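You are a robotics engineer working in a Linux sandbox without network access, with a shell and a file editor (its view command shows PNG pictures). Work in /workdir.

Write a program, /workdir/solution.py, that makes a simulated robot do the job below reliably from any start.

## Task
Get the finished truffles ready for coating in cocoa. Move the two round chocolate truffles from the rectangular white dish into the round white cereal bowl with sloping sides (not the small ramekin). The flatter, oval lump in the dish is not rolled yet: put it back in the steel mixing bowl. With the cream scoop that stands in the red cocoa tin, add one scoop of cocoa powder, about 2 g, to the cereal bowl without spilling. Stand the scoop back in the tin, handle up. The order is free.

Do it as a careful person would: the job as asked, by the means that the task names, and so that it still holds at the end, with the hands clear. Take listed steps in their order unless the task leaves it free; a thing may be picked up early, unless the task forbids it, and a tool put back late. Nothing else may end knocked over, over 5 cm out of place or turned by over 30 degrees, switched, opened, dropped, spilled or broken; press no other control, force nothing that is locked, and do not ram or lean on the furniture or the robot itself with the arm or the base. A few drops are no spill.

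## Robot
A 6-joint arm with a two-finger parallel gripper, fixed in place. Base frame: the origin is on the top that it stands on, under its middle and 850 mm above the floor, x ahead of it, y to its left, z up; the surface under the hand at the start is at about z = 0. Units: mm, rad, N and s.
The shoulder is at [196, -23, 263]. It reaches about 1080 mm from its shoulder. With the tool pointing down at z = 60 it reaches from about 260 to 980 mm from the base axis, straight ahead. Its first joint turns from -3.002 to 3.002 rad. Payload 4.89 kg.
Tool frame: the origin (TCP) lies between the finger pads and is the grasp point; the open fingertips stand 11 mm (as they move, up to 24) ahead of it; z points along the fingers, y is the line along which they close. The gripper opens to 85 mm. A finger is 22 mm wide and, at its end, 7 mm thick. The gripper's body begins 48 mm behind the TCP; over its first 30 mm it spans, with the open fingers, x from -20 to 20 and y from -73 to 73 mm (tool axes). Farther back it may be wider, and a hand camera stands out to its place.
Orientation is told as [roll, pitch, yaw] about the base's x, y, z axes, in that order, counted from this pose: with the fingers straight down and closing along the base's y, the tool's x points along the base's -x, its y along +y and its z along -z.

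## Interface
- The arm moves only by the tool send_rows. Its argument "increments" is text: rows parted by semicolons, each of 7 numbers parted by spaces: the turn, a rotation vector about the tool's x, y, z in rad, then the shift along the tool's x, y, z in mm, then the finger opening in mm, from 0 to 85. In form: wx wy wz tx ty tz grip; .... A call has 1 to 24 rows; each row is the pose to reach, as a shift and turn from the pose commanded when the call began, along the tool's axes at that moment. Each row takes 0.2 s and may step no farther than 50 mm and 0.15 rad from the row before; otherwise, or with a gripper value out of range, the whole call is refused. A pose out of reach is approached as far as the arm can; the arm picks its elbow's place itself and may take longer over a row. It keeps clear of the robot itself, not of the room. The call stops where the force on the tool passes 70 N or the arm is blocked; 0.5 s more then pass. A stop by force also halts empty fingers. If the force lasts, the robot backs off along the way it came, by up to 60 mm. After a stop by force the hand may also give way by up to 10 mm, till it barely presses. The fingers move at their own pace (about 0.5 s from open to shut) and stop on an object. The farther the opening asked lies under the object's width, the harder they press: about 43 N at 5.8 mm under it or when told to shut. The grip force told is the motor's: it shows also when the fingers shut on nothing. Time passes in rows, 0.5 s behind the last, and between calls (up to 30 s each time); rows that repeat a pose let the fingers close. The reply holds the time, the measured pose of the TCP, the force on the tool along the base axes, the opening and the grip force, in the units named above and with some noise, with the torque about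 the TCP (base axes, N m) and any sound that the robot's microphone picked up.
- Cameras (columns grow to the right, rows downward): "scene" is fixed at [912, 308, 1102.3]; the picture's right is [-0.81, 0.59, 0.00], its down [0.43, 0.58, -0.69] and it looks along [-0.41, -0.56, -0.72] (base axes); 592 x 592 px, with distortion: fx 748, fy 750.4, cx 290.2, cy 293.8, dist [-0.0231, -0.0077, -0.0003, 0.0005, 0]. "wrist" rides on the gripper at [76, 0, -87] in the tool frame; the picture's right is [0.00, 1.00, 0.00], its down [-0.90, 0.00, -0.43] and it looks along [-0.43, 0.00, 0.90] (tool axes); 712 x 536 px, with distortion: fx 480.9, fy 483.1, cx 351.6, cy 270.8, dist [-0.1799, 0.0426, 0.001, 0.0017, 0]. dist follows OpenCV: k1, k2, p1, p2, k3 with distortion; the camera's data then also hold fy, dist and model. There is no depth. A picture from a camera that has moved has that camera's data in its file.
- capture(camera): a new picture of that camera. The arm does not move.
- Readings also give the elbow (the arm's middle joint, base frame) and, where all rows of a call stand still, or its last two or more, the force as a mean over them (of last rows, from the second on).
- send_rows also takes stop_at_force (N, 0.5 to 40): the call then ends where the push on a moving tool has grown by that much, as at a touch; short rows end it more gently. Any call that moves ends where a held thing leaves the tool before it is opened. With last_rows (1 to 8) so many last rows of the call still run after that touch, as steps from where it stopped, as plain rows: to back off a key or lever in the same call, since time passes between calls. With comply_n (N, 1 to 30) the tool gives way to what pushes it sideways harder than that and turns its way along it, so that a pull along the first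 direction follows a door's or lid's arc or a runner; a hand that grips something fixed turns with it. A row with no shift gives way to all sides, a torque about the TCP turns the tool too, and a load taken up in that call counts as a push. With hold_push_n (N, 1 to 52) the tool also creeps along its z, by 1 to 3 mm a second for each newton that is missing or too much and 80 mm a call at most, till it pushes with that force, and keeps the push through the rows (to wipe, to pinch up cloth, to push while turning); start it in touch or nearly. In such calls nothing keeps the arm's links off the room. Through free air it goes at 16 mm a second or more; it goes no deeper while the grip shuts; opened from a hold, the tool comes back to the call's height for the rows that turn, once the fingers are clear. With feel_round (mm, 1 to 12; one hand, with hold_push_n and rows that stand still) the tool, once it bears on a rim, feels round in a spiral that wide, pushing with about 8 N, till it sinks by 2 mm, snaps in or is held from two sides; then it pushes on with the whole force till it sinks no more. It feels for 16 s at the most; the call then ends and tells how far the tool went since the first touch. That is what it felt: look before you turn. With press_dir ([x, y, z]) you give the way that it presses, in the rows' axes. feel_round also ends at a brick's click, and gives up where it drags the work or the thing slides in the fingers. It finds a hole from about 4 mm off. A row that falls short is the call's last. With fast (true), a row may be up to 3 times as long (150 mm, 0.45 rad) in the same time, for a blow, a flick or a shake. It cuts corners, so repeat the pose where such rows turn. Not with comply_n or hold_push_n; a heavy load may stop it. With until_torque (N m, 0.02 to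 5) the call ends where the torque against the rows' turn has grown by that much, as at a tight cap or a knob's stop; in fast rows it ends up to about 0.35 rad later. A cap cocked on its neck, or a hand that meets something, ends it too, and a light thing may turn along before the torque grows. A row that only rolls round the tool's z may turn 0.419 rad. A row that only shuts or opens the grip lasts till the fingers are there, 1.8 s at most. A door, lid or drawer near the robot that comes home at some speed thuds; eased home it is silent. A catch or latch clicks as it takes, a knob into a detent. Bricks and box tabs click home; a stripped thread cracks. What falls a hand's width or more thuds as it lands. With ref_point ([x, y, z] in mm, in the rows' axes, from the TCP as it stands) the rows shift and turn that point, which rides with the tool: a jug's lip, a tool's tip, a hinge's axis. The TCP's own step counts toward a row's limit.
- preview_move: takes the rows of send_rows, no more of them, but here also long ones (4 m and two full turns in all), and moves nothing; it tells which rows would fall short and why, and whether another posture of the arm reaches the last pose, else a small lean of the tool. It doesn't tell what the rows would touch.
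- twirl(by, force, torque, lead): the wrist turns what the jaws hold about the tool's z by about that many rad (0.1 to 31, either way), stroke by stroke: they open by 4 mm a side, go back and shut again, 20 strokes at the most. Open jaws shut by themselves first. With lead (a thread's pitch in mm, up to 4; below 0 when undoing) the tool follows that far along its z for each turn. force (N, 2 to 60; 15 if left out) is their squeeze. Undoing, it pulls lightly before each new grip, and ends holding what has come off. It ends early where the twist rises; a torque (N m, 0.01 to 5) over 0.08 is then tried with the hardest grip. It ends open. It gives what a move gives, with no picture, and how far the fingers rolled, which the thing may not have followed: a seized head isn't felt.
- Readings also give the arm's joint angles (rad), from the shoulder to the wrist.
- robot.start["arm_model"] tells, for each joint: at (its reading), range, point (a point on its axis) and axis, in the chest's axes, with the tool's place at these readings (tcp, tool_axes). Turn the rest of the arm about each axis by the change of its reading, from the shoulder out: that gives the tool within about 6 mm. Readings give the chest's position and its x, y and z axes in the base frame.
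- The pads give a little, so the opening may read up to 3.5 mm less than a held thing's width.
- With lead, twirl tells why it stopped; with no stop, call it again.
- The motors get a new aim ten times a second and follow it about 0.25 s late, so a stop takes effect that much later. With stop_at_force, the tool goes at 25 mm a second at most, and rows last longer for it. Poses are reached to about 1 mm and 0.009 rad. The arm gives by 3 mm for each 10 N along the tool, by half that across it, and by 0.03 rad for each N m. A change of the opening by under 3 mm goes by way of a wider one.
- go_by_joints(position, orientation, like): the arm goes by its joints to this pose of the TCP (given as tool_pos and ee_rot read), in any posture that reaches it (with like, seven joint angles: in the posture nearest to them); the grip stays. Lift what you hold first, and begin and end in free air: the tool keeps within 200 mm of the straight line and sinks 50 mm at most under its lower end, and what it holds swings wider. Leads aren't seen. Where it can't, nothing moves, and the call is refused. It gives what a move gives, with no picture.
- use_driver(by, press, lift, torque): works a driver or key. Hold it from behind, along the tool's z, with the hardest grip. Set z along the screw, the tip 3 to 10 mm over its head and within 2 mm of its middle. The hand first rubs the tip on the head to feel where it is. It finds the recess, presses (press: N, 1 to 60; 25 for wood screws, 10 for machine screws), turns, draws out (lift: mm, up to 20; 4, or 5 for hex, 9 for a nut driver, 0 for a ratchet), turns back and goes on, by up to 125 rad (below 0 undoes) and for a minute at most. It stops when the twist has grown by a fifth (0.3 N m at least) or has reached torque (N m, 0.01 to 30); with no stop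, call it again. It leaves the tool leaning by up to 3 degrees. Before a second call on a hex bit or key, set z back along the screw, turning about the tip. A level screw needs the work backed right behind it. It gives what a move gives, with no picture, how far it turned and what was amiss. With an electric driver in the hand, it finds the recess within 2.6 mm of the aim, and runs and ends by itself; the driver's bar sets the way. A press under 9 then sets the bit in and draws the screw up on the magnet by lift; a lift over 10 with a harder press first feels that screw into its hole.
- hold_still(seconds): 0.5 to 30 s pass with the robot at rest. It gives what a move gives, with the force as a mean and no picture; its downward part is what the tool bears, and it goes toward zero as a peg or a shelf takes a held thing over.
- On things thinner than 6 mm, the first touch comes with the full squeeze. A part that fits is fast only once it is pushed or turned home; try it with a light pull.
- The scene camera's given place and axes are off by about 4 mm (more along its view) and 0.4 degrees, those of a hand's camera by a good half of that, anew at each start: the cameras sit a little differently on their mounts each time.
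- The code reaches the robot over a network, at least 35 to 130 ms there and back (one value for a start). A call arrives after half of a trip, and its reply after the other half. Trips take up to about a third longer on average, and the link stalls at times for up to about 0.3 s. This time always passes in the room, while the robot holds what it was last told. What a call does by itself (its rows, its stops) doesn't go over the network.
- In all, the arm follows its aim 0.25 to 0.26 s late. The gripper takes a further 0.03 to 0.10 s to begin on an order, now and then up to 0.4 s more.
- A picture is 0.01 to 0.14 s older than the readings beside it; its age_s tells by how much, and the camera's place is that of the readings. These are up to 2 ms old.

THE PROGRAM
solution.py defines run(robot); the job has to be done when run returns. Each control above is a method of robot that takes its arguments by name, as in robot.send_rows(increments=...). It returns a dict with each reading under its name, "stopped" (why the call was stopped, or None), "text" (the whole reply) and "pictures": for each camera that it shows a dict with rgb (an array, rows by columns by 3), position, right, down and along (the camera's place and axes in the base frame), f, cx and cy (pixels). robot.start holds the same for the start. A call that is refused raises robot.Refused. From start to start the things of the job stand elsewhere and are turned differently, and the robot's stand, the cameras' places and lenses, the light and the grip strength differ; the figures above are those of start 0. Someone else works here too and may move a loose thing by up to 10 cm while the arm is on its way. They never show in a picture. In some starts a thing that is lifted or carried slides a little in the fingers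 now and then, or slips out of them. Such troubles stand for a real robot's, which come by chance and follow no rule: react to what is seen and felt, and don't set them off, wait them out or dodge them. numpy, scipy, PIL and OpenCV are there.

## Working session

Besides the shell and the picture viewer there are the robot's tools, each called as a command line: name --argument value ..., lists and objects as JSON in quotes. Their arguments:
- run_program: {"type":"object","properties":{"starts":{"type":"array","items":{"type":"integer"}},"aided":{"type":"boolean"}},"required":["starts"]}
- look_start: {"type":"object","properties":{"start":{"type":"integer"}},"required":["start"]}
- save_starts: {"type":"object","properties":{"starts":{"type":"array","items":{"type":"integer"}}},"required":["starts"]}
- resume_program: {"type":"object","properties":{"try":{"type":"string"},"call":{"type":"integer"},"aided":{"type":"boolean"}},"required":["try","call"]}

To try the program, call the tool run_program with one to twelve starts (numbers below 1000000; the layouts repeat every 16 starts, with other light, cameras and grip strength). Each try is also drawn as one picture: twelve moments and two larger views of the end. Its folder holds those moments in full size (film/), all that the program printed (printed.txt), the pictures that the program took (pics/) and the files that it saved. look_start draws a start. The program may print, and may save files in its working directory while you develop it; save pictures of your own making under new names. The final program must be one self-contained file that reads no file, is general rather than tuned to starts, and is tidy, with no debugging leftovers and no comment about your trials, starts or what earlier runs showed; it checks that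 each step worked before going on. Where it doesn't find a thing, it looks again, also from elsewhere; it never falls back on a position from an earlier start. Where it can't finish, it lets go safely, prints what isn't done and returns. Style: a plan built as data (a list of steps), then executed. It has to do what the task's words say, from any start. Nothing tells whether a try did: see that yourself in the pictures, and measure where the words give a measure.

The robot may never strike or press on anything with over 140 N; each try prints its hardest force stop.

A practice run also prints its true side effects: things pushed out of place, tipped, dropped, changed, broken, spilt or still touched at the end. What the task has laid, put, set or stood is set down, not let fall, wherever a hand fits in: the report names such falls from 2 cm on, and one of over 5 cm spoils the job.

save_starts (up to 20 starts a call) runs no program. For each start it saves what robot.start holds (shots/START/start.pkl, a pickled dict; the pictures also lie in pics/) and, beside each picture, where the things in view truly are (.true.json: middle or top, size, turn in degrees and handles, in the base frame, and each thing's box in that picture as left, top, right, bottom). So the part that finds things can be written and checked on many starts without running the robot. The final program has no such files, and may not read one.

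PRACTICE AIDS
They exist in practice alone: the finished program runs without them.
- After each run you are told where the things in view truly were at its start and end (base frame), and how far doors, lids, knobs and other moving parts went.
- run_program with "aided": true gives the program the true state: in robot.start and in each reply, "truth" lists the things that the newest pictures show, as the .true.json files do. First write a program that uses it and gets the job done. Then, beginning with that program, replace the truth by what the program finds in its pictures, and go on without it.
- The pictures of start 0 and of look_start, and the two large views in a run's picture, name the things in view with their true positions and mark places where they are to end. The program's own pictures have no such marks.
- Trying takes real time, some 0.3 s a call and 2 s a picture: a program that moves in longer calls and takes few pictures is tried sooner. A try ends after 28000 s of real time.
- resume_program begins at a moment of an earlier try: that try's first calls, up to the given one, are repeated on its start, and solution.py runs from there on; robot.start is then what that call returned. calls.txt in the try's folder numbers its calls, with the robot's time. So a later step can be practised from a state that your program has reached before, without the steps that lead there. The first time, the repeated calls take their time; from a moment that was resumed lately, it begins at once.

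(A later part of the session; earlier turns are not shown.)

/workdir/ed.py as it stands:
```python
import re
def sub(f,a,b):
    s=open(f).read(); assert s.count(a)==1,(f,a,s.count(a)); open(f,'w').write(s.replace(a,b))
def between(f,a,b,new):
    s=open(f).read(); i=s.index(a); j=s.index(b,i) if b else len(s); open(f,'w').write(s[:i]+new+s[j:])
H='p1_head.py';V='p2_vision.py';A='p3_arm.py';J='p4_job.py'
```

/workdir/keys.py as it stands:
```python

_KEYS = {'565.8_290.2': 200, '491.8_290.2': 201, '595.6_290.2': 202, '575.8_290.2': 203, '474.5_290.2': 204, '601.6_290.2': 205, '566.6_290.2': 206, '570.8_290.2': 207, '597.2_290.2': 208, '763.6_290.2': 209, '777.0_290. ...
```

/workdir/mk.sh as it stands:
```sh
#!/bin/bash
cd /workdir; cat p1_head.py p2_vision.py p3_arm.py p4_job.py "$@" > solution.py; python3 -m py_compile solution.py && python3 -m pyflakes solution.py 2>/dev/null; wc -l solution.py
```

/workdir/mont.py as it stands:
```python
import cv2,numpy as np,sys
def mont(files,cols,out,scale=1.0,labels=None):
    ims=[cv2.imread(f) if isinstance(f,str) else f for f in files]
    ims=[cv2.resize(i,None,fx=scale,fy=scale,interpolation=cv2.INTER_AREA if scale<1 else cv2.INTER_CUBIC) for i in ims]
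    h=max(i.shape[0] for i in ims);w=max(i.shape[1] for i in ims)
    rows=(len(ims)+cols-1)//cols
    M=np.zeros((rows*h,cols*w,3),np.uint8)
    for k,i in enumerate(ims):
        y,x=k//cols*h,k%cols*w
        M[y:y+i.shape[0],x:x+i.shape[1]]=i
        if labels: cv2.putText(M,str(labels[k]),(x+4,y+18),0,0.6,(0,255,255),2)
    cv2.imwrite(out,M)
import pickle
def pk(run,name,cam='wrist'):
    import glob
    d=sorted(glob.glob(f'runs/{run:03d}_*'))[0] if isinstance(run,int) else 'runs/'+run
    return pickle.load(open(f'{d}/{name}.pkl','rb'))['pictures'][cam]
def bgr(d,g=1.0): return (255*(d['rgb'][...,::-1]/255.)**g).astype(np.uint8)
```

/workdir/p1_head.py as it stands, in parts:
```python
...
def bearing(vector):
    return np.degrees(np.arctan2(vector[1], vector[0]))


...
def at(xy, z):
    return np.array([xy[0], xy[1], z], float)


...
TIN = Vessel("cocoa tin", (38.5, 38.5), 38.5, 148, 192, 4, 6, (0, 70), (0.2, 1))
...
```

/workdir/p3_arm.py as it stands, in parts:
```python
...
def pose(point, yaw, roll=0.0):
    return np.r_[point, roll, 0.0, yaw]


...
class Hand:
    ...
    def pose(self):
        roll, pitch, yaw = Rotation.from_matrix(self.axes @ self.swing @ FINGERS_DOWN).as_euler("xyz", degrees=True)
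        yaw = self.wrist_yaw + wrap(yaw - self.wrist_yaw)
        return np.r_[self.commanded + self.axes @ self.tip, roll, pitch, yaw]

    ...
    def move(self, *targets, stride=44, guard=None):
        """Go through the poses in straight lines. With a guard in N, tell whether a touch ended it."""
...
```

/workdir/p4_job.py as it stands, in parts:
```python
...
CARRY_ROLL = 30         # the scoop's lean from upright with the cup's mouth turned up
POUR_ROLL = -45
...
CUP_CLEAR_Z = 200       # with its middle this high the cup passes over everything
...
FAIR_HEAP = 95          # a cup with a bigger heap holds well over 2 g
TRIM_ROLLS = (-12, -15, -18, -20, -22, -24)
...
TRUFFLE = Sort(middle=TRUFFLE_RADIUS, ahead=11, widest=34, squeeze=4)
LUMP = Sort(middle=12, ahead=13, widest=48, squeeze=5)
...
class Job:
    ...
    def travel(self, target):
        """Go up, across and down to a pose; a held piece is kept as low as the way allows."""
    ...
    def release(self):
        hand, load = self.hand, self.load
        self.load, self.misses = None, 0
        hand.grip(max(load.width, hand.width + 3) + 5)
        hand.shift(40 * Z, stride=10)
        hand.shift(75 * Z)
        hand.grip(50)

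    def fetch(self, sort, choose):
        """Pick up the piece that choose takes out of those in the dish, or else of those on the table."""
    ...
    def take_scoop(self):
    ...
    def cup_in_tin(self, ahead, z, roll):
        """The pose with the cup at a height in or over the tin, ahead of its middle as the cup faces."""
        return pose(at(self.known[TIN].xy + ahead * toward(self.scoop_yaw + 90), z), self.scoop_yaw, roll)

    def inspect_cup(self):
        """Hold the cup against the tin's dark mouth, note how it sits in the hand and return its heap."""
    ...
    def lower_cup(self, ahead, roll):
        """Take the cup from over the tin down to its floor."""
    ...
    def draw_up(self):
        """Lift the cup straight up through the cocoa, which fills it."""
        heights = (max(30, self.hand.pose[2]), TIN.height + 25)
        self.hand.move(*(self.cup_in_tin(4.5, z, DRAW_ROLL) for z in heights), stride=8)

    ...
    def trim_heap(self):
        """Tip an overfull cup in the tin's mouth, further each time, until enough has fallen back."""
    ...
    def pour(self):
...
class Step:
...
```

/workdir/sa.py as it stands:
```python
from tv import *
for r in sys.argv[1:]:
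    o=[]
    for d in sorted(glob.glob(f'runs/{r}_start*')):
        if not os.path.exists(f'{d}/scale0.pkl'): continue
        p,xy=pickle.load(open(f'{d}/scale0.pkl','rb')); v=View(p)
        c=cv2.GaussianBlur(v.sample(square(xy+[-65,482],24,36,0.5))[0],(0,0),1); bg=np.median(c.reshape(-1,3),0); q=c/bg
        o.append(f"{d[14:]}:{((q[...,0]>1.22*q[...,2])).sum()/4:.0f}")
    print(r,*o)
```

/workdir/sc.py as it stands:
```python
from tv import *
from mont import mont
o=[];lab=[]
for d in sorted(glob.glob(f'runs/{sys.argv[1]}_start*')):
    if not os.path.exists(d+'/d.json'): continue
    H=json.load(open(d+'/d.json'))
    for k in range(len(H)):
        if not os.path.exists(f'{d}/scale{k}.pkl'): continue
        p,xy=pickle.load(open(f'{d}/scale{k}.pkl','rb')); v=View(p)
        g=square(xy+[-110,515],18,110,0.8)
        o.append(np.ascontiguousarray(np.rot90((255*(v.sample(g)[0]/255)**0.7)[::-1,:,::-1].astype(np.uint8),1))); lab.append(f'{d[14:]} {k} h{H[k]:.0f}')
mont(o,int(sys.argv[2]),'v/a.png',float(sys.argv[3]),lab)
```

```bash
cd /workdir && python3 sc.py 035 6 0.7; python3 sa.py 035; for d in runs/035_*; do echo $d $(grep heap_on_cup $d/log.txt | awk '{printf "%d ",$2}'); done
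```

```text
035 208:358 209:140 210:407 211:108 212:250 213:154 214:432 215:299 216:335 217:304 218:662 219:370
runs/035_start208 198 205 227 95 91
runs/035_start209 151 154 142 146 151 136 120 118
runs/035_start210 125 143 148 160 165 162 177 180
runs/035_start211 138 151 152 173 173 196 55 51
runs/035_start212 119 134 139 157 147 90 93
runs/035_start213 184 132 140 128 152 102 106
runs/035_start214 171 140 85 90
runs/035_start215 210 169 68 59
runs/035_start216 171 74 78
runs/035_start217 172 196 184 196 193 114 114
runs/035_start218 216 176 192 199 209 210 189 185
runs/035_start219 187 133 99 103
```

View /workdir/v/a.png

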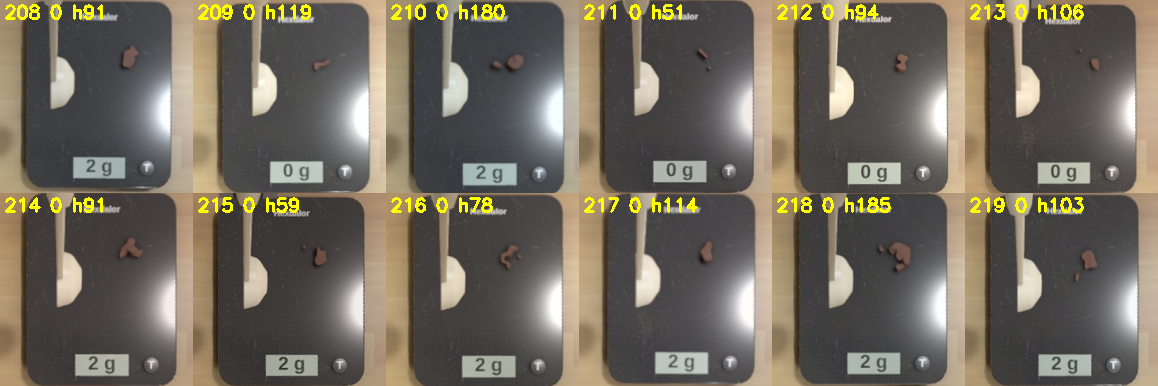

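```bash
cd /workdir && cat > dev_pre.py <<'E'

import pickle
def _case(job):
    p = job.robot.start['pictures']['scene']; return _KEYS['%.1f_%.1f' % (p['f'], p['cx'])] - 200
def _snap(job, n):
    job.robot.hold_still(seconds=2)
    pickle.dump((job.robot.capture(camera='wrist')['pictures']['wrist'], job.known[TIN].xy), open(f'scale{n}.pkl', 'wb'))
def _pre(job):
    h = job.hand; c = _case(job); tin = job.known[TIN].xy
    lump = (LUMP, lambda ps: max(ps, key=lambda p: p.elongation)); tr = (TRUFFLE, lambda ps: min(ps, key=lambda p: p.elongation))
    for i, (sort, choose) in enumerate(([lump], [tr], [lump, tr], [tr, tr], [lump, tr, tr], [tr])[c % 6]):
        job.fetch(sort, choose)
        spot = tin + [-35 - 48 * i, 560]
        job.travel(pose(at(spot, 110), 0))
        h.move(pose(at(spot, 18 + job.load.lift), 0), stride=5, guard=2.5)
        job.release()
    job.travel(pose(at(tin + [-150, 510], 250), 0)); _snap(job, 0)
def _scale(job):
    h = job.hand
    job.take_scoop(); job.draw_up(); job.trim_heap(); heap = job.inspect_cup(); json.dump([0, float(heap)], open('d.json', 'w'))
    h.move(job.cup_in_tin(4.5, CUP_CLEAR_Z, CARRY_ROLL), stride=10)
    xy = job.known[TIN].xy + [-70, 480]; yaw = bearing(xy) - 5
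    job.travel(pose(at(xy, 200), yaw, 30))
    h.move(pose(at(xy, 80), yaw, 30), stride=16)
    h.move(pose(at(xy, 80), yaw, -45), stride=16); h.robot.hold_still(seconds=0.5)
    h.move(pose(at(xy, 80), yaw, 30), pose(at(xy, 200), yaw, 30), stride=20)
    h.move(pose(at(job.known[TIN].xy + [-135, 560], 130), 0, 0), stride=20); _snap(job, 1)
PLAN = PLAN[:2] + [Step('pre', _pre, attempts=1), Step('scale', _scale, attempts=1)]
E
./mk.sh dev.py keys.py dev_pre.py
```

```text
1193 solution.py
```

run_program --starts '[208,209,210,211,212,213,214,215,216,217,218,219]'

```text
start 208: the program ran to its end; ended at 206 s after 90 calls; force stops 0; side effects: cocoa scoop is still touched; picture: runs/036_start208/film.png
truly, at the start (base frame, mm): chocolate truffle middle [688.0, -537.0, 20.0]; cereal bowl middle [636.0, -379.0, 34.0], turned 5.0 degrees; chocolate truffle middle [683.0, -587.0, 21.0]; truffle mix lump middle [633.0, -636.0, 16.0]; steel mixing bowl middle [248.0, -574.0, 55.0], turned 81.0 degrees; cream scoop middle [507.0, -150.0, 96.0], turned 180.0 degrees; red cocoa tin middle [530.0, -150.0, 74.0], turned -90.0 degrees; sponge middle [330.0, 0.0, 16.0]; wooden spatula middle [367.0, -249.0, 85.0], turned 10.0 degrees
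truly, at the end (base frame, mm): chocolate truffle middle [452.0, 407.0, 33.0]; cereal bowl middle [636.0, -379.0, 34.0], turned 5.0 degrees; chocolate truffle middle [683.0, -587.0, 21.0]; truffle mix lump middle [501.0, 404.0, 29.0]; steel mixing bowl middle [248.0, -574.0, 55.0], turned 81.0 degrees; cream scoop middle [396.0, 405.0, 206.0], turned -25.0 degrees; red cocoa tin middle [530.0, -150.0, 74.0], turned -90.0 degrees; kitchen scale middle [420.0, 360.0, 9.0], turned -90.0 degrees; kitchen scale tare button middle [334.0, 305.0, 19.0], slid to -0.0 (shut 0.0, open 2.0); ramekin middle [220.0, 160.0, 23.0], turned -90.0 degrees
truly, parts that move: kitchen scale tare button slides from 0 (shut) to 2 (open) mm: -0 at the start, -0 to -0 on the way, -0 at the end
All done.

start 209: the program ran to its end; ended at 203 s after 92 calls; force stops 0; side effects: cocoa scoop is still touched; something was spilt; picture: runs/036_start209/film.png
truly, at the start (base frame, mm): chocolate truffle middle [688.0, -537.0, 20.0]; cereal bowl middle [686.0, -288.0, 34.0], turned -8.0 degrees; chocolate truffle middle [683.0, -587.0, 21.0]; truffle mix lump middle [633.0, -636.0, 16.0]; steel mixing bowl middle [280.0, -658.0, 55.0], turned 179.0 degrees; cream scoop middle [507.0, -150.0, 96.0], turned 180.0 degrees; red cocoa tin middle [530.0, -150.0, 74.0], turned -90.0 degrees; wooden spatula middle [367.0, -249.0, 85.0], turned 10.0 degrees; food processor bowl middle [333.0, -261.0, 73.0], turned -155.0 degrees; chocolate truffle mix middle [278.0, -661.0, 17.0]
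truly, at the end (base frame, mm): chocolate truffle middle [449.0, 405.0, 33.0]; cereal bowl middle [686.0, -288.0, 34.0], turned -8.0 degrees; chocolate truffle middle [495.0, 405.0, 34.0]; truffle mix lump middle [633.0, -636.0, 16.0]; steel mixing bowl middle [280.0, -658.0, 55.0], turned 179.0 degrees; cream scoop middle [395.0, 405.0, 207.0], turned -14.0 degrees; red cocoa tin middle [530.0, -150.0, 74.0], turned -90.0 degrees; kitchen scale middle [420.0, 360.0, 9.0], turned -90.0 degrees; kitchen scale tare button middle [334.0, 305.0, 19.0], slid to -0.0 (shut 0.0, open 2.0); ramekin middle [220.0, 160.0, 23.0], turned -90.0 degrees
truly, parts that move: kitchen scale tare button slides from 0 (shut) to 2 (open) mm: -0 at the start, -0 to -0 on the way, -0 at the end
All done.

start 210: the program ran to its end; ended at 259 s after 121 calls; force stops 0; side effects: cocoa scoop is still touched; something was spilt; picture: runs/036_start210/film.png
truly, at the start (base frame, mm): chocolate truffle middle [688.0, -488.0, 20.0]; cereal bowl middle [628.0, -304.0, 34.0], turned -97.0 degrees; chocolate truffle middle [683.0, -538.0, 21.0]; truffle mix lump middle [633.0, -586.0, 16.0]; steel mixing bowl middle [151.0, -516.0, 55.0], turned 85.0 degrees; cream scoop middle [507.0, -100.0, 96.0], turned 180.0 degrees; red cocoa tin middle [530.0, -100.0, 74.0], turned -90.0 degrees; wooden spatula middle [366.0, -199.0, 85.0], turned 10.0 degrees; food processor bowl middle [333.0, -211.0, 73.0], turned -155.0 degrees; chocolate truffle mix middle [148.0, -514.0, 17.0]
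truly, at the end (base frame, mm): chocolate truffle middle [392.0, 459.0, 33.0]; cereal bowl middle [628.0, -304.0, 34.0], turned -97.0 degrees; chocolate truffle middle [441.0, 459.0, 34.0]; truffle mix lump middle [489.0, 459.0, 29.0]; steel mixing bowl middle [151.0, -516.0, 55.0], turned 85.0 degrees; cream scoop middle [396.0, 454.0, 206.0], turned 161.0 degrees; red cocoa tin middle [530.0, -100.0, 74.0], turned -90.0 degrees; kitchen scale middle [420.0, 410.0, 9.0], turned -90.0 degrees; kitchen scale tare button middle [334.0, 355.0, 19.0], slid to -0.0 (shut 0.0, open 2.0)
truly, parts that move: kitchen scale tare button slides from 0 (shut) to 2 (open) mm: -0 at the start, -0 to -0 on the way, -0 at the end
All done.

start 211: the program ran to its end; ended at 180 s after 84 calls; force stops 0; side effects: cocoa scoop is still touched; something was spilt; picture: runs/036_start211/film.png
truly, at the start (base frame, mm): chocolate truffle middle [688.0, -537.0, 20.0]; cereal bowl middle [684.0, -234.0, 34.0], turned -177.0 degrees; chocolate truffle middle [683.0, -587.0, 21.0]; truffle mix lump middle [633.0, -636.0, 16.0]; steel mixing bowl middle [342.0, -577.0, 55.0], turned 94.0 degrees; cream scoop middle [507.0, -150.0, 96.0], turned 180.0 degrees; red cocoa tin middle [530.0, -150.0, 74.0], turned -90.0 degrees; wooden spatula middle [367.0, -249.0, 85.0], turned 10.0 degrees; food processor bowl middle [333.0, -261.0, 73.0], turned -155.0 degrees
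truly, at the end (base frame, mm): chocolate truffle middle [688.0, -537.0, 20.0]; cereal bowl middle [684.0, -234.0, 34.0], turned -177.0 degrees; chocolate truffle middle [494.0, 407.0, 34.0]; truffle mix lump middle [633.0, -636.0, 16.0]; steel mixing bowl middle [342.0, -577.0, 55.0], turned 94.0 degrees; cream scoop middle [394.0, 402.0, 205.0], turned -109.0 degrees; red cocoa tin middle [530.0, -150.0, 74.0], turned -90.0 degrees; kitchen scale middle [420.0, 360.0, 9.0], turned -90.0 degrees; kitchen scale tare button middle [334.0, 305.0, 19.0], slid to -0.0 (shut 0.0, open 2.0); ramekin middle [220.0, 160.0, 23.0], turned -90.0 degrees
truly, parts that move: kitchen scale tare button slides from 0 (shut) to 2 (open) mm: -0 at the start, -0 to -0 on the way, -0 at the end
All done.

start 212: the program ran to its end; ended at 181 s after 85 calls; force stops 0; side effects: cocoa scoop is still touched; something was spilt; picture: runs/036_start212/film.png
truly, at the start (base frame, mm): chocolate truffle middle [688.0, -437.0, 20.0]; cereal bowl middle [634.0, -244.0, 34.0], turned -19.0 degrees; chocolate truffle middle [683.0, -487.0, 21.0]; truffle mix lump middle [633.0, -536.0, 16.0]; steel mixing bowl middle [161.0, -498.0, 55.0], turned -23.0 degrees; cream scoop middle [507.0, -50.0, 96.0], turned 180.0 degrees; red cocoa tin middle [530.0, -50.0, 74.0], turned -90.0 degrees; cocoa tin top [530.0, -50.0, 4.0], turned -90.0 degrees; wooden spatula middle [367.0, -149.0, 85.0], turned 10.0 degrees; food processor bowl middle [333.0, -161.0, 73.0], turned -155.0 degrees
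truly, at the end (base frame, mm): chocolate truffle middle [688.0, -437.0, 20.0]; cereal bowl middle [634.0, -244.0, 34.0], turned -19.0 degrees; chocolate truffle middle [683.0, -487.0, 21.0]; truffle mix lump middle [480.0, 518.0, 29.0]; steel mixing bowl middle [161.0, -498.0, 55.0], turned -23.0 degrees; cream scoop middle [393.0, 502.0, 206.0], turned -163.0 degrees; red cocoa tin middle [530.0, -50.0, 74.0], turned -90.0 degrees; kitchen scale middle [420.0, 460.0, 9.0], turned -90.0 degrees; kitchen scale tare button middle [334.0, 405.0, 19.0], slid to -0.0 (shut 0.0, open 2.0); ramekin middle [220.0, 260.0, 23.0], turned -90.0 degrees
truly, parts that move: kitchen scale tare button slides from 0 (shut) to 2 (open) mm: -0 at the start, -0 to -0 on the way, -0 at the end
All done.

start 213: the program ran to its end; ended at 166 s after 77 calls; force stops 0; side effects: cocoa scoop is still touched; something was spilt; picture: runs/036_start213/film.png
truly, at the start (base frame, mm): chocolate truffle middle [688.0, -438.0, 20.0]; cereal bowl middle [647.0, -232.0, 34.0], turned 53.0 degrees; chocolate truffle middle [683.0, -488.0, 21.0]; truffle mix lump middle [633.0, -536.0, 16.0]; steel mixing bowl middle [304.0, -524.0, 55.0], turned 94.0 degrees; cream scoop middle [507.0, -50.0, 96.0], turned 180.0 degrees; red cocoa tin middle [530.0, -50.0, 74.0], turned -90.0 degrees; wooden spatula middle [366.0, -149.0, 85.0], turned 10.0 degrees; food processor bowl middle [333.0, -161.0, 73.0], turned -155.0 degrees; sponge middle [330.0, 100.0, 16.0]
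truly, at the end (base frame, mm): chocolate truffle middle [688.0, -438.0, 20.0]; cereal bowl middle [647.0, -232.0, 34.0], turned 53.0 degrees; chocolate truffle middle [683.0, -488.0, 21.0]; truffle mix lump middle [633.0, -536.0, 16.0]; steel mixing bowl middle [304.0, -524.0, 55.0], turned 94.0 degrees; cream scoop middle [397.0, 505.0, 204.0], turned -175.0 degrees; red cocoa tin middle [530.0, -50.0, 74.0], turned -90.0 degrees; kitchen scale middle [420.0, 460.0, 9.0], turned -90.0 degrees; kitchen scale tare button middle [334.0, 405.0, 19.0], slid to -0.0 (shut 0.0, open 2.0); lid middle [190.0, 500.0, 59.0], turned -90.0 degrees; food box middle [190.0, 500.0, 30.0], turned -90.0 degrees; ramekin middle [220.0, 260.0, 23.0], turned -90.0 degrees
truly, parts that move: kitchen scale tare button slides from 0 (shut) to 2 (open) mm: -0 at the start, -0 to -0 on the way, -0 at the end
All done.

start 214: the program ran to its end; ended at 217 s after 101 calls; force stops 0; side effects: cocoa scoop is still touched; picture: runs/036_start214/film.png
truly, at the start (base frame, mm): chocolate truffle middle [688.0, -487.0, 20.0]; cereal bowl middle [662.0, -291.0, 34.0], turned -153.0 degrees; chocolate truffle middle [683.0, -537.0, 21.0]; truffle mix lump middle [633.0, -586.0, 16.0]; steel mixing bowl middle [161.0, -523.0, 55.0], turned 172.0 degrees; cream scoop middle [507.0, -100.0, 96.0], turned 180.0 degrees; red cocoa tin middle [530.0, -100.0, 74.0], turned -90.0 degrees; wooden spatula middle [367.0, -199.0, 85.0], turned 10.0 degrees; food processor bowl middle [333.0, -211.0, 73.0], turned -155.0 degrees; white ceramic dish middle [637.0, -574.0, 26.0], turned -91.0 degrees
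truly, at the end (base frame, mm): chocolate truffle middle [688.0, -487.0, 20.0]; cereal bowl middle [662.0, -291.0, 34.0], turned -153.0 degrees; chocolate truffle middle [440.0, 459.0, 34.0]; truffle mix lump middle [489.0, 461.0, 29.0]; steel mixing bowl middle [161.0, -523.0, 55.0], turned 172.0 degrees; cream scoop middle [393.0, 453.0, 207.0], turned -170.0 degrees; red cocoa tin middle [530.0, -100.0, 74.0], turned -90.0 degrees; kitchen scale middle [420.0, 410.0, 9.0], turned -90.0 degrees; kitchen scale tare button middle [334.0, 355.0, 19.0], slid to -0.0 (shut 0.0, open 2.0); ramekin middle [220.0, 210.0, 23.0], turned -90.0 degrees
truly, parts that move: kitchen scale tare button slides from 0 (shut) to 2 (open) mm: -0 at the start, -0 to -0 on the way, -0 at the end
All done.

start 215: the program ran to its end; ended at 197 s after 87 calls; force stops 0; side effects: cocoa scoop is still touched; something was spilt; picture: runs/036_start215/film.png
truly, at the start (base frame, mm): chocolate truffle middle [688.0, -488.0, 20.0]; cereal bowl middle [589.0, -316.0, 34.0], turned -106.0 degrees; chocolate truffle middle [683.0, -538.0, 21.0]; truffle mix lump middle [633.0, -586.0, 16.0]; steel mixing bowl middle [169.0, -560.0, 55.0], turned 145.0 degrees; cream scoop middle [507.0, -100.0, 96.0], turned 180.0 degrees; red cocoa tin middle [530.0, -100.0, 74.0], turned -90.0 degrees
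truly, at the end (base frame, mm): chocolate truffle middle [500.0, 457.0, 33.0]; cereal bowl middle [589.0, -316.0, 34.0], turned -106.0 degrees; chocolate truffle middle [449.0, 456.0, 34.0]; truffle mix lump middle [633.0, -586.0, 16.0]; steel mixing bowl middle [169.0, -560.0, 55.0], turned 145.0 degrees; cream scoop middle [398.0, 454.0, 207.0], turned -15.0 degrees; red cocoa tin middle [530.0, -100.0, 74.0], turned -90.0 degrees; kitchen scale middle [420.0, 410.0, 9.0], turned -90.0 degrees; kitchen scale tare button middle [334.0, 355.0, 19.0], slid to -0.0 (shut 0.0, open 2.0); lid middle [190.0, 450.0, 59.0], turned -90.0 degrees; food box middle [190.0, 450.0, 30.0], turned -90.0 degrees; ramekin middle [220.0, 210.0, 23.0], turned -90.0 degrees
truly, parts that move: kitchen scale tare button slides from 0 (shut) to 2 (open) mm: -0 at the start, -0 to -0 on the way, -0 at the end
All done.

start 216: the program ran to its end; ended at 248 s after 109 calls; force stops 0; side effects: cocoa scoop is still touched; something was spilt; picture: runs/036_start216/film.png
truly, at the start (base frame, mm): chocolate truffle middle [688.0, -537.0, 20.0]; cereal bowl middle [612.0, -327.0, 34.0], turned -156.0 degrees; chocolate truffle middle [683.0, -587.0, 21.0]; truffle mix lump middle [633.0, -636.0, 16.0]; steel mixing bowl middle [247.0, -613.0, 55.0], turned 6.0 degrees; cream scoop middle [507.0, -150.0, 96.0], turned 180.0 degrees; red cocoa tin middle [530.0, -150.0, 74.0], turned -90.0 degrees; wooden spatula middle [367.0, -249.0, 85.0], turned 10.0 degrees; food processor bowl middle [333.0, -261.0, 73.0], turned -155.0 degrees
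truly, at the end (base frame, mm): chocolate truffle middle [441.0, 410.0, 33.0]; cereal bowl middle [612.0, -327.0, 34.0], turned -156.0 degrees; chocolate truffle middle [392.0, 411.0, 34.0]; truffle mix lump middle [494.0, 411.0, 29.0]; steel mixing bowl middle [247.0, -613.0, 55.0], turned 6.0 degrees; cream scoop middle [395.0, 405.0, 205.0], turned -83.0 degrees; red cocoa tin middle [530.0, -150.0, 74.0], turned -90.0 degrees; kitchen scale middle [420.0, 360.0, 9.0], turned -90.0 degrees; kitchen scale tare button middle [334.0, 305.0, 19.0], slid to -0.0 (shut 0.0, open 2.0)
truly, parts that move: kitchen scale tare button slides from 0 (shut) to 2 (open) mm: -0 at the start, -0 to -0 on the way, -0 at the end
All done.

start 217: the program ran to its end; ended at 177 s after 85 calls; force stops 0; side effects: cocoa scoop is still touched; something was spilt; picture: runs/036_start217/film.png
truly, at the start (base frame, mm): chocolate truffle middle [688.0, -488.0, 20.0]; cereal bowl middle [635.0, -264.0, 34.0], turned -164.0 degrees; chocolate truffle middle [683.0, -538.0, 21.0]; truffle mix lump middle [633.0, -586.0, 16.0]; steel mixing bowl middle [320.0, -583.0, 55.0], turned 89.0 degrees; cream scoop middle [507.0, -100.0, 96.0], turned 180.0 degrees; red cocoa tin middle [530.0, -100.0, 74.0], turned -90.0 degrees; cocoa tin top [530.0, -100.0, 4.0], turned -90.0 degrees; wooden spatula middle [366.0, -199.0, 85.0], turned 10.0 degrees; food processor bowl middle [333.0, -211.0, 73.0], turned -155.0 degrees
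truly, at the end (base frame, mm): chocolate truffle middle [688.0, -488.0, 20.0]; cereal bowl middle [635.0, -264.0, 34.0], turned -164.0 degrees; chocolate truffle middle [510.0, 470.0, 34.0]; truffle mix lump middle [633.0, -586.0, 16.0]; steel mixing bowl middle [320.0, -583.0, 55.0], turned 89.0 degrees; cream scoop middle [394.0, 455.0, 206.0], turned -119.0 degrees; red cocoa tin middle [530.0, -100.0, 74.0], turned -90.0 degrees; kitchen scale middle [420.0, 410.0, 9.0], turned -90.0 degrees; kitchen scale tare button middle [334.0, 355.0, 19.0], slid to -0.0 (shut 0.0, open 2.0); lid middle [190.0, 450.0, 59.0], turned -90.0 degrees; food box middle [190.0, 450.0, 30.0], turned -90.0 degrees; ramekin middle [220.0, 210.0, 23.0], turned -90.0 degrees
truly, parts that move: kitchen scale tare button slides from 0 (shut) to 2 (open) mm: -0 at the start, -0 to -0 on the way, -0 at the end
All done.

start 218: the program ran to its end; ended at 158 s after 73 calls; force stops 0; side effects: cocoa scoop is still touched; something was spilt; picture: runs/036_start218/film.png
truly, at the start (base frame, mm): chocolate truffle middle [688.0, -537.0, 20.0]; cereal bowl middle [615.0, -355.0, 34.0], turned 13.0 degrees; chocolate truffle middle [683.0, -587.0, 21.0]; truffle mix lump middle [633.0, -636.0, 16.0]; steel mixing bowl middle [283.0, -599.0, 55.0], turned 97.0 degrees; cream scoop middle [507.0, -150.0, 96.0], turned 180.0 degrees; red cocoa tin middle [530.0, -150.0, 74.0], turned -90.0 degrees; wooden spatula middle [367.0, -249.0, 85.0], turned 10.0 degrees; food processor bowl middle [333.0, -261.0, 73.0], turned -155.0 degrees; chocolate truffle mix middle [280.0, -598.0, 17.0]
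truly, at the end (base frame, mm): chocolate truffle middle [688.0, -537.0, 20.0]; cereal bowl middle [615.0, -355.0, 34.0], turned 13.0 degrees; chocolate truffle middle [683.0, -587.0, 21.0]; truffle mix lump middle [498.0, 407.0, 29.0]; steel mixing bowl middle [283.0, -599.0, 55.0], turned 97.0 degrees; cream scoop middle [393.0, 404.0, 206.0], turned -104.0 degrees; red cocoa tin middle [530.0, -150.0, 74.0], turned -90.0 degrees; kitchen scale middle [420.0, 360.0, 9.0], turned -90.0 degrees; kitchen scale tare button middle [334.0, 305.0, 19.0], slid to -0.0 (shut 0.0, open 2.0); ramekin middle [220.0, 160.0, 23.0], turned -90.0 degrees
truly, parts that move: kitchen scale tare button slides from 0 (shut) to 2 (open) mm: -0 at the start, -0 to -0 on the way, -0 at the end
All done.

start 219: the program ran to its end; ended at 150 s after 69 calls; force stops 0; side effects: cocoa scoop is still touched; something was spilt; picture: runs/036_start219/film.png
truly, at the start (base frame, mm): chocolate truffle middle [688.0, -437.0, 20.0]; cereal bowl middle [667.0, -243.0, 34.0], turned 84.0 degrees; chocolate truffle middle [683.0, -487.0, 21.0]; truffle mix lump middle [633.0, -536.0, 16.0]; steel mixing bowl middle [285.0, -509.0, 55.0], turned -75.0 degrees; cream scoop middle [507.0, -50.0, 96.0], turned 180.0 degrees; red cocoa tin middle [530.0, -50.0, 74.0], turned -90.0 degrees; cocoa tin top [530.0, -50.0, 4.0], turned -90.0 degrees; chocolate truffle mix middle [288.0, -510.0, 17.0]
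truly, at the end (base frame, mm): chocolate truffle middle [689.0, -438.0, 20.0]; cereal bowl middle [667.0, -243.0, 34.0], turned 84.0 degrees; chocolate truffle middle [683.0, -487.0, 21.0]; truffle mix lump middle [633.0, -536.0, 16.0]; steel mixing bowl middle [285.0, -509.0, 55.0], turned -75.0 degrees; cream scoop middle [394.0, 504.0, 207.0], turned -147.0 degrees; red cocoa tin middle [530.0, -50.0, 74.0], turned -90.0 degrees; kitchen scale middle [420.0, 460.0, 9.0], turned -90.0 degrees; kitchen scale tare button middle [334.0, 405.0, 19.0], slid to -0.0 (shut 0.0, open 2.0); ramekin middle [220.0, 260.0, 23.0], turned -90.0 degrees
truly, parts that move: kitchen scale tare button slides from 0 (shut) to 2 (open) mm: -0 at the start, -0 to -0 on the way, -0 at the end
pre: the grip did not take
Not done: pre
```

```bash
cd /workdir && python3 sc.py 036 8 0.55; for d in runs/036_*; do echo $d $(grep heap_on_cup $d/log.txt | awk '{printf "%d ",$2}'); done; grep -n -B8 -A3 "left the tool" runs/036_start219/log.txt | cut -c1-260
```

```text
runs/036_start208 140 138 121 27 20
runs/036_start209 127 144 153 132 121 121
runs/036_start210 158 181 147 138 169 144 164
runs/036_start211 127 125 126 145 159 141 168 162
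runs/036_start212 166 169 182 182 156 152 133 140
runs/036_start213 164 134 147 180 181 140 141
runs/036_start214 150 146 128 142 153 127 127
runs/036_start215 136 176 180 133 137
runs/036_start216 151 150 162 103 106
runs/036_start217 191 189 177 157 167 173 187 186
runs/036_start218 152 175 160 138 97 98
runs/036_start219 138 133 156 128 171 159 155
26-    find_pieces ([ 688.4 -440. ] 32.8x31.8 a68 s0.30)
27-12 32.9 [688.1, -438.7, 105.5] [  0.1   0.  -86.9] c 49.5 w 49.0 0.1 F [0.8, -0.3, -0.4] rows 3  
28-13 35.5 [688.7, -441.0, 66.2] [  0.    0.  -87.4] c 49.5 w 49.0 0.0 F [0.1, -0.8, 0.8] rows 10 4 
29-14 capture wrist
30-    piece_in_hand [-30.  61.]
31-15 38.1 [688.2, -440.5, 30.9] [  0.    0.1 -86.9] c 49.5 w 49.0 0.0 F [-0.1, 0.1, 0.0] rows 9 4 
32-16 capture wrist
33-    piece_in_hand [-30.  61.]
34:17 43.6 [688.2, -440.5, 31.1] [  0.    0.1 -86.9] c 28.0 w 27.4 0.0 F [0.3, 0.7, 0.1] rows 15  stopped in row 15: the held thing left the tool; the commanded pose is now the measured one
35-18 45.4 [688.2, -440.5, 31.1] [  0.    0.1 -86.9] c 49.5 w 49.6 0.0 F [-0.9, 0.3, 0.4] rows 3  
36-19 46.6 [688.2, -440.5, 31.1] [  0.    0.1 -86.9] c 49.5 w 49.6 0.1 F [-0.2, 0.3, -0.3] rows 3  
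37-20 49.6 [687.8, -440.1, 129.9] [  0.    0.1 -86.9] c 49.5 w 49.6 0.1 F [0.0, 0.3, -0.2] rows 11  
```

View /workdir/v/a.png

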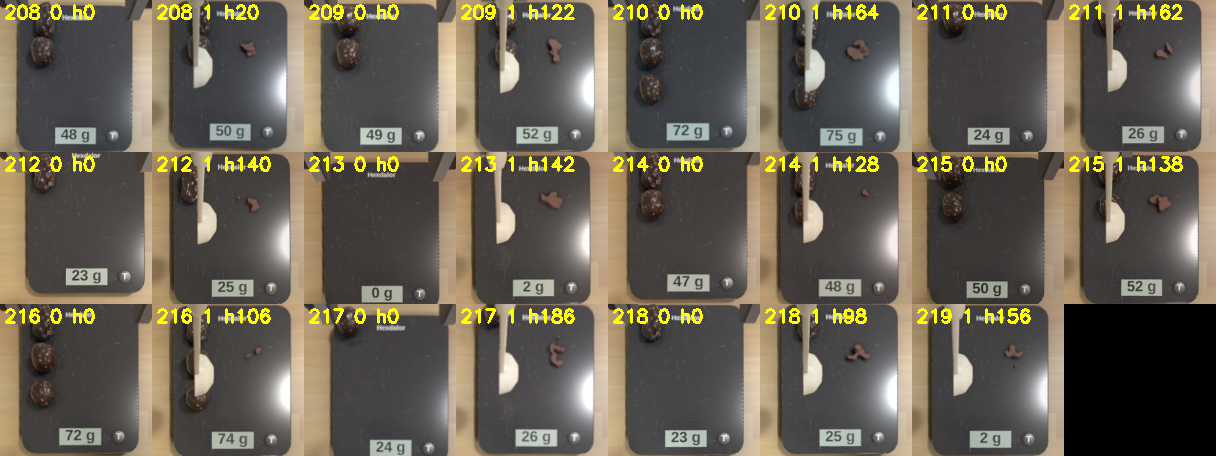

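```bash
cd /workdir && python3 - <<'E'
from ed import *
between(J,'    def dig(self):','        z = self.hand.pose[2] + 1','''    def tip_in_tin(self, roll):
        """Tip the cup for a moment in the tin's mouth, where all that falls from it goes back."""
        upright = self.cup_in_tin(-3, TIN.height + 10, 8)
        self.hand.move(upright, self.cup_in_tin(-3, TIN.height, roll), stride=14)
        self.robot.hold_still(seconds=1)
        self.hand.move(upright, stride=14)

    def dig(self):
        """Fill the cup anew: empty it, sweep it twice across the tin's floor and bring it up along the wall."""
        self.tip_in_tin(POUR_ROLL)
        self.lower_cup(-8, 6)
''')
between(J,'    def trim_heap(self):','    def pour(self):','''    def trim_heap(self):
        """Tip an overfull cup further each time, until enough of its heap has broken off."""
        heap = self.inspect_cup()
        excess = 0.8 * (heap - FAIR_HEAP)
        for roll in TRIM_ROLLS:
            if excess <= 0:
                break
            self.tip_in_tin(roll)
            before, heap = heap, self.inspect_cup()
            excess -= max(before - heap, 0)

''')
E
for d in runs/015_* runs/022_*; do echo -n "$(sed -n '/== stand the scoop/,$p' $d/log.txt | grep heap_on_cup | awk '{printf "%d ",$2}')| "; done; echo
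./mk.sh dev.py
```

```text
0 | 0 | 0 | 0 | 0 | 0 | 0 | 0 | 0 | 0 | 0 | 0 | 0 | 0 | 0 | 0 | 0 | 0 0 0 0 0 | 0 | 0 | 0 | 0 | 0 | 0 | 
1168 solution.py
```

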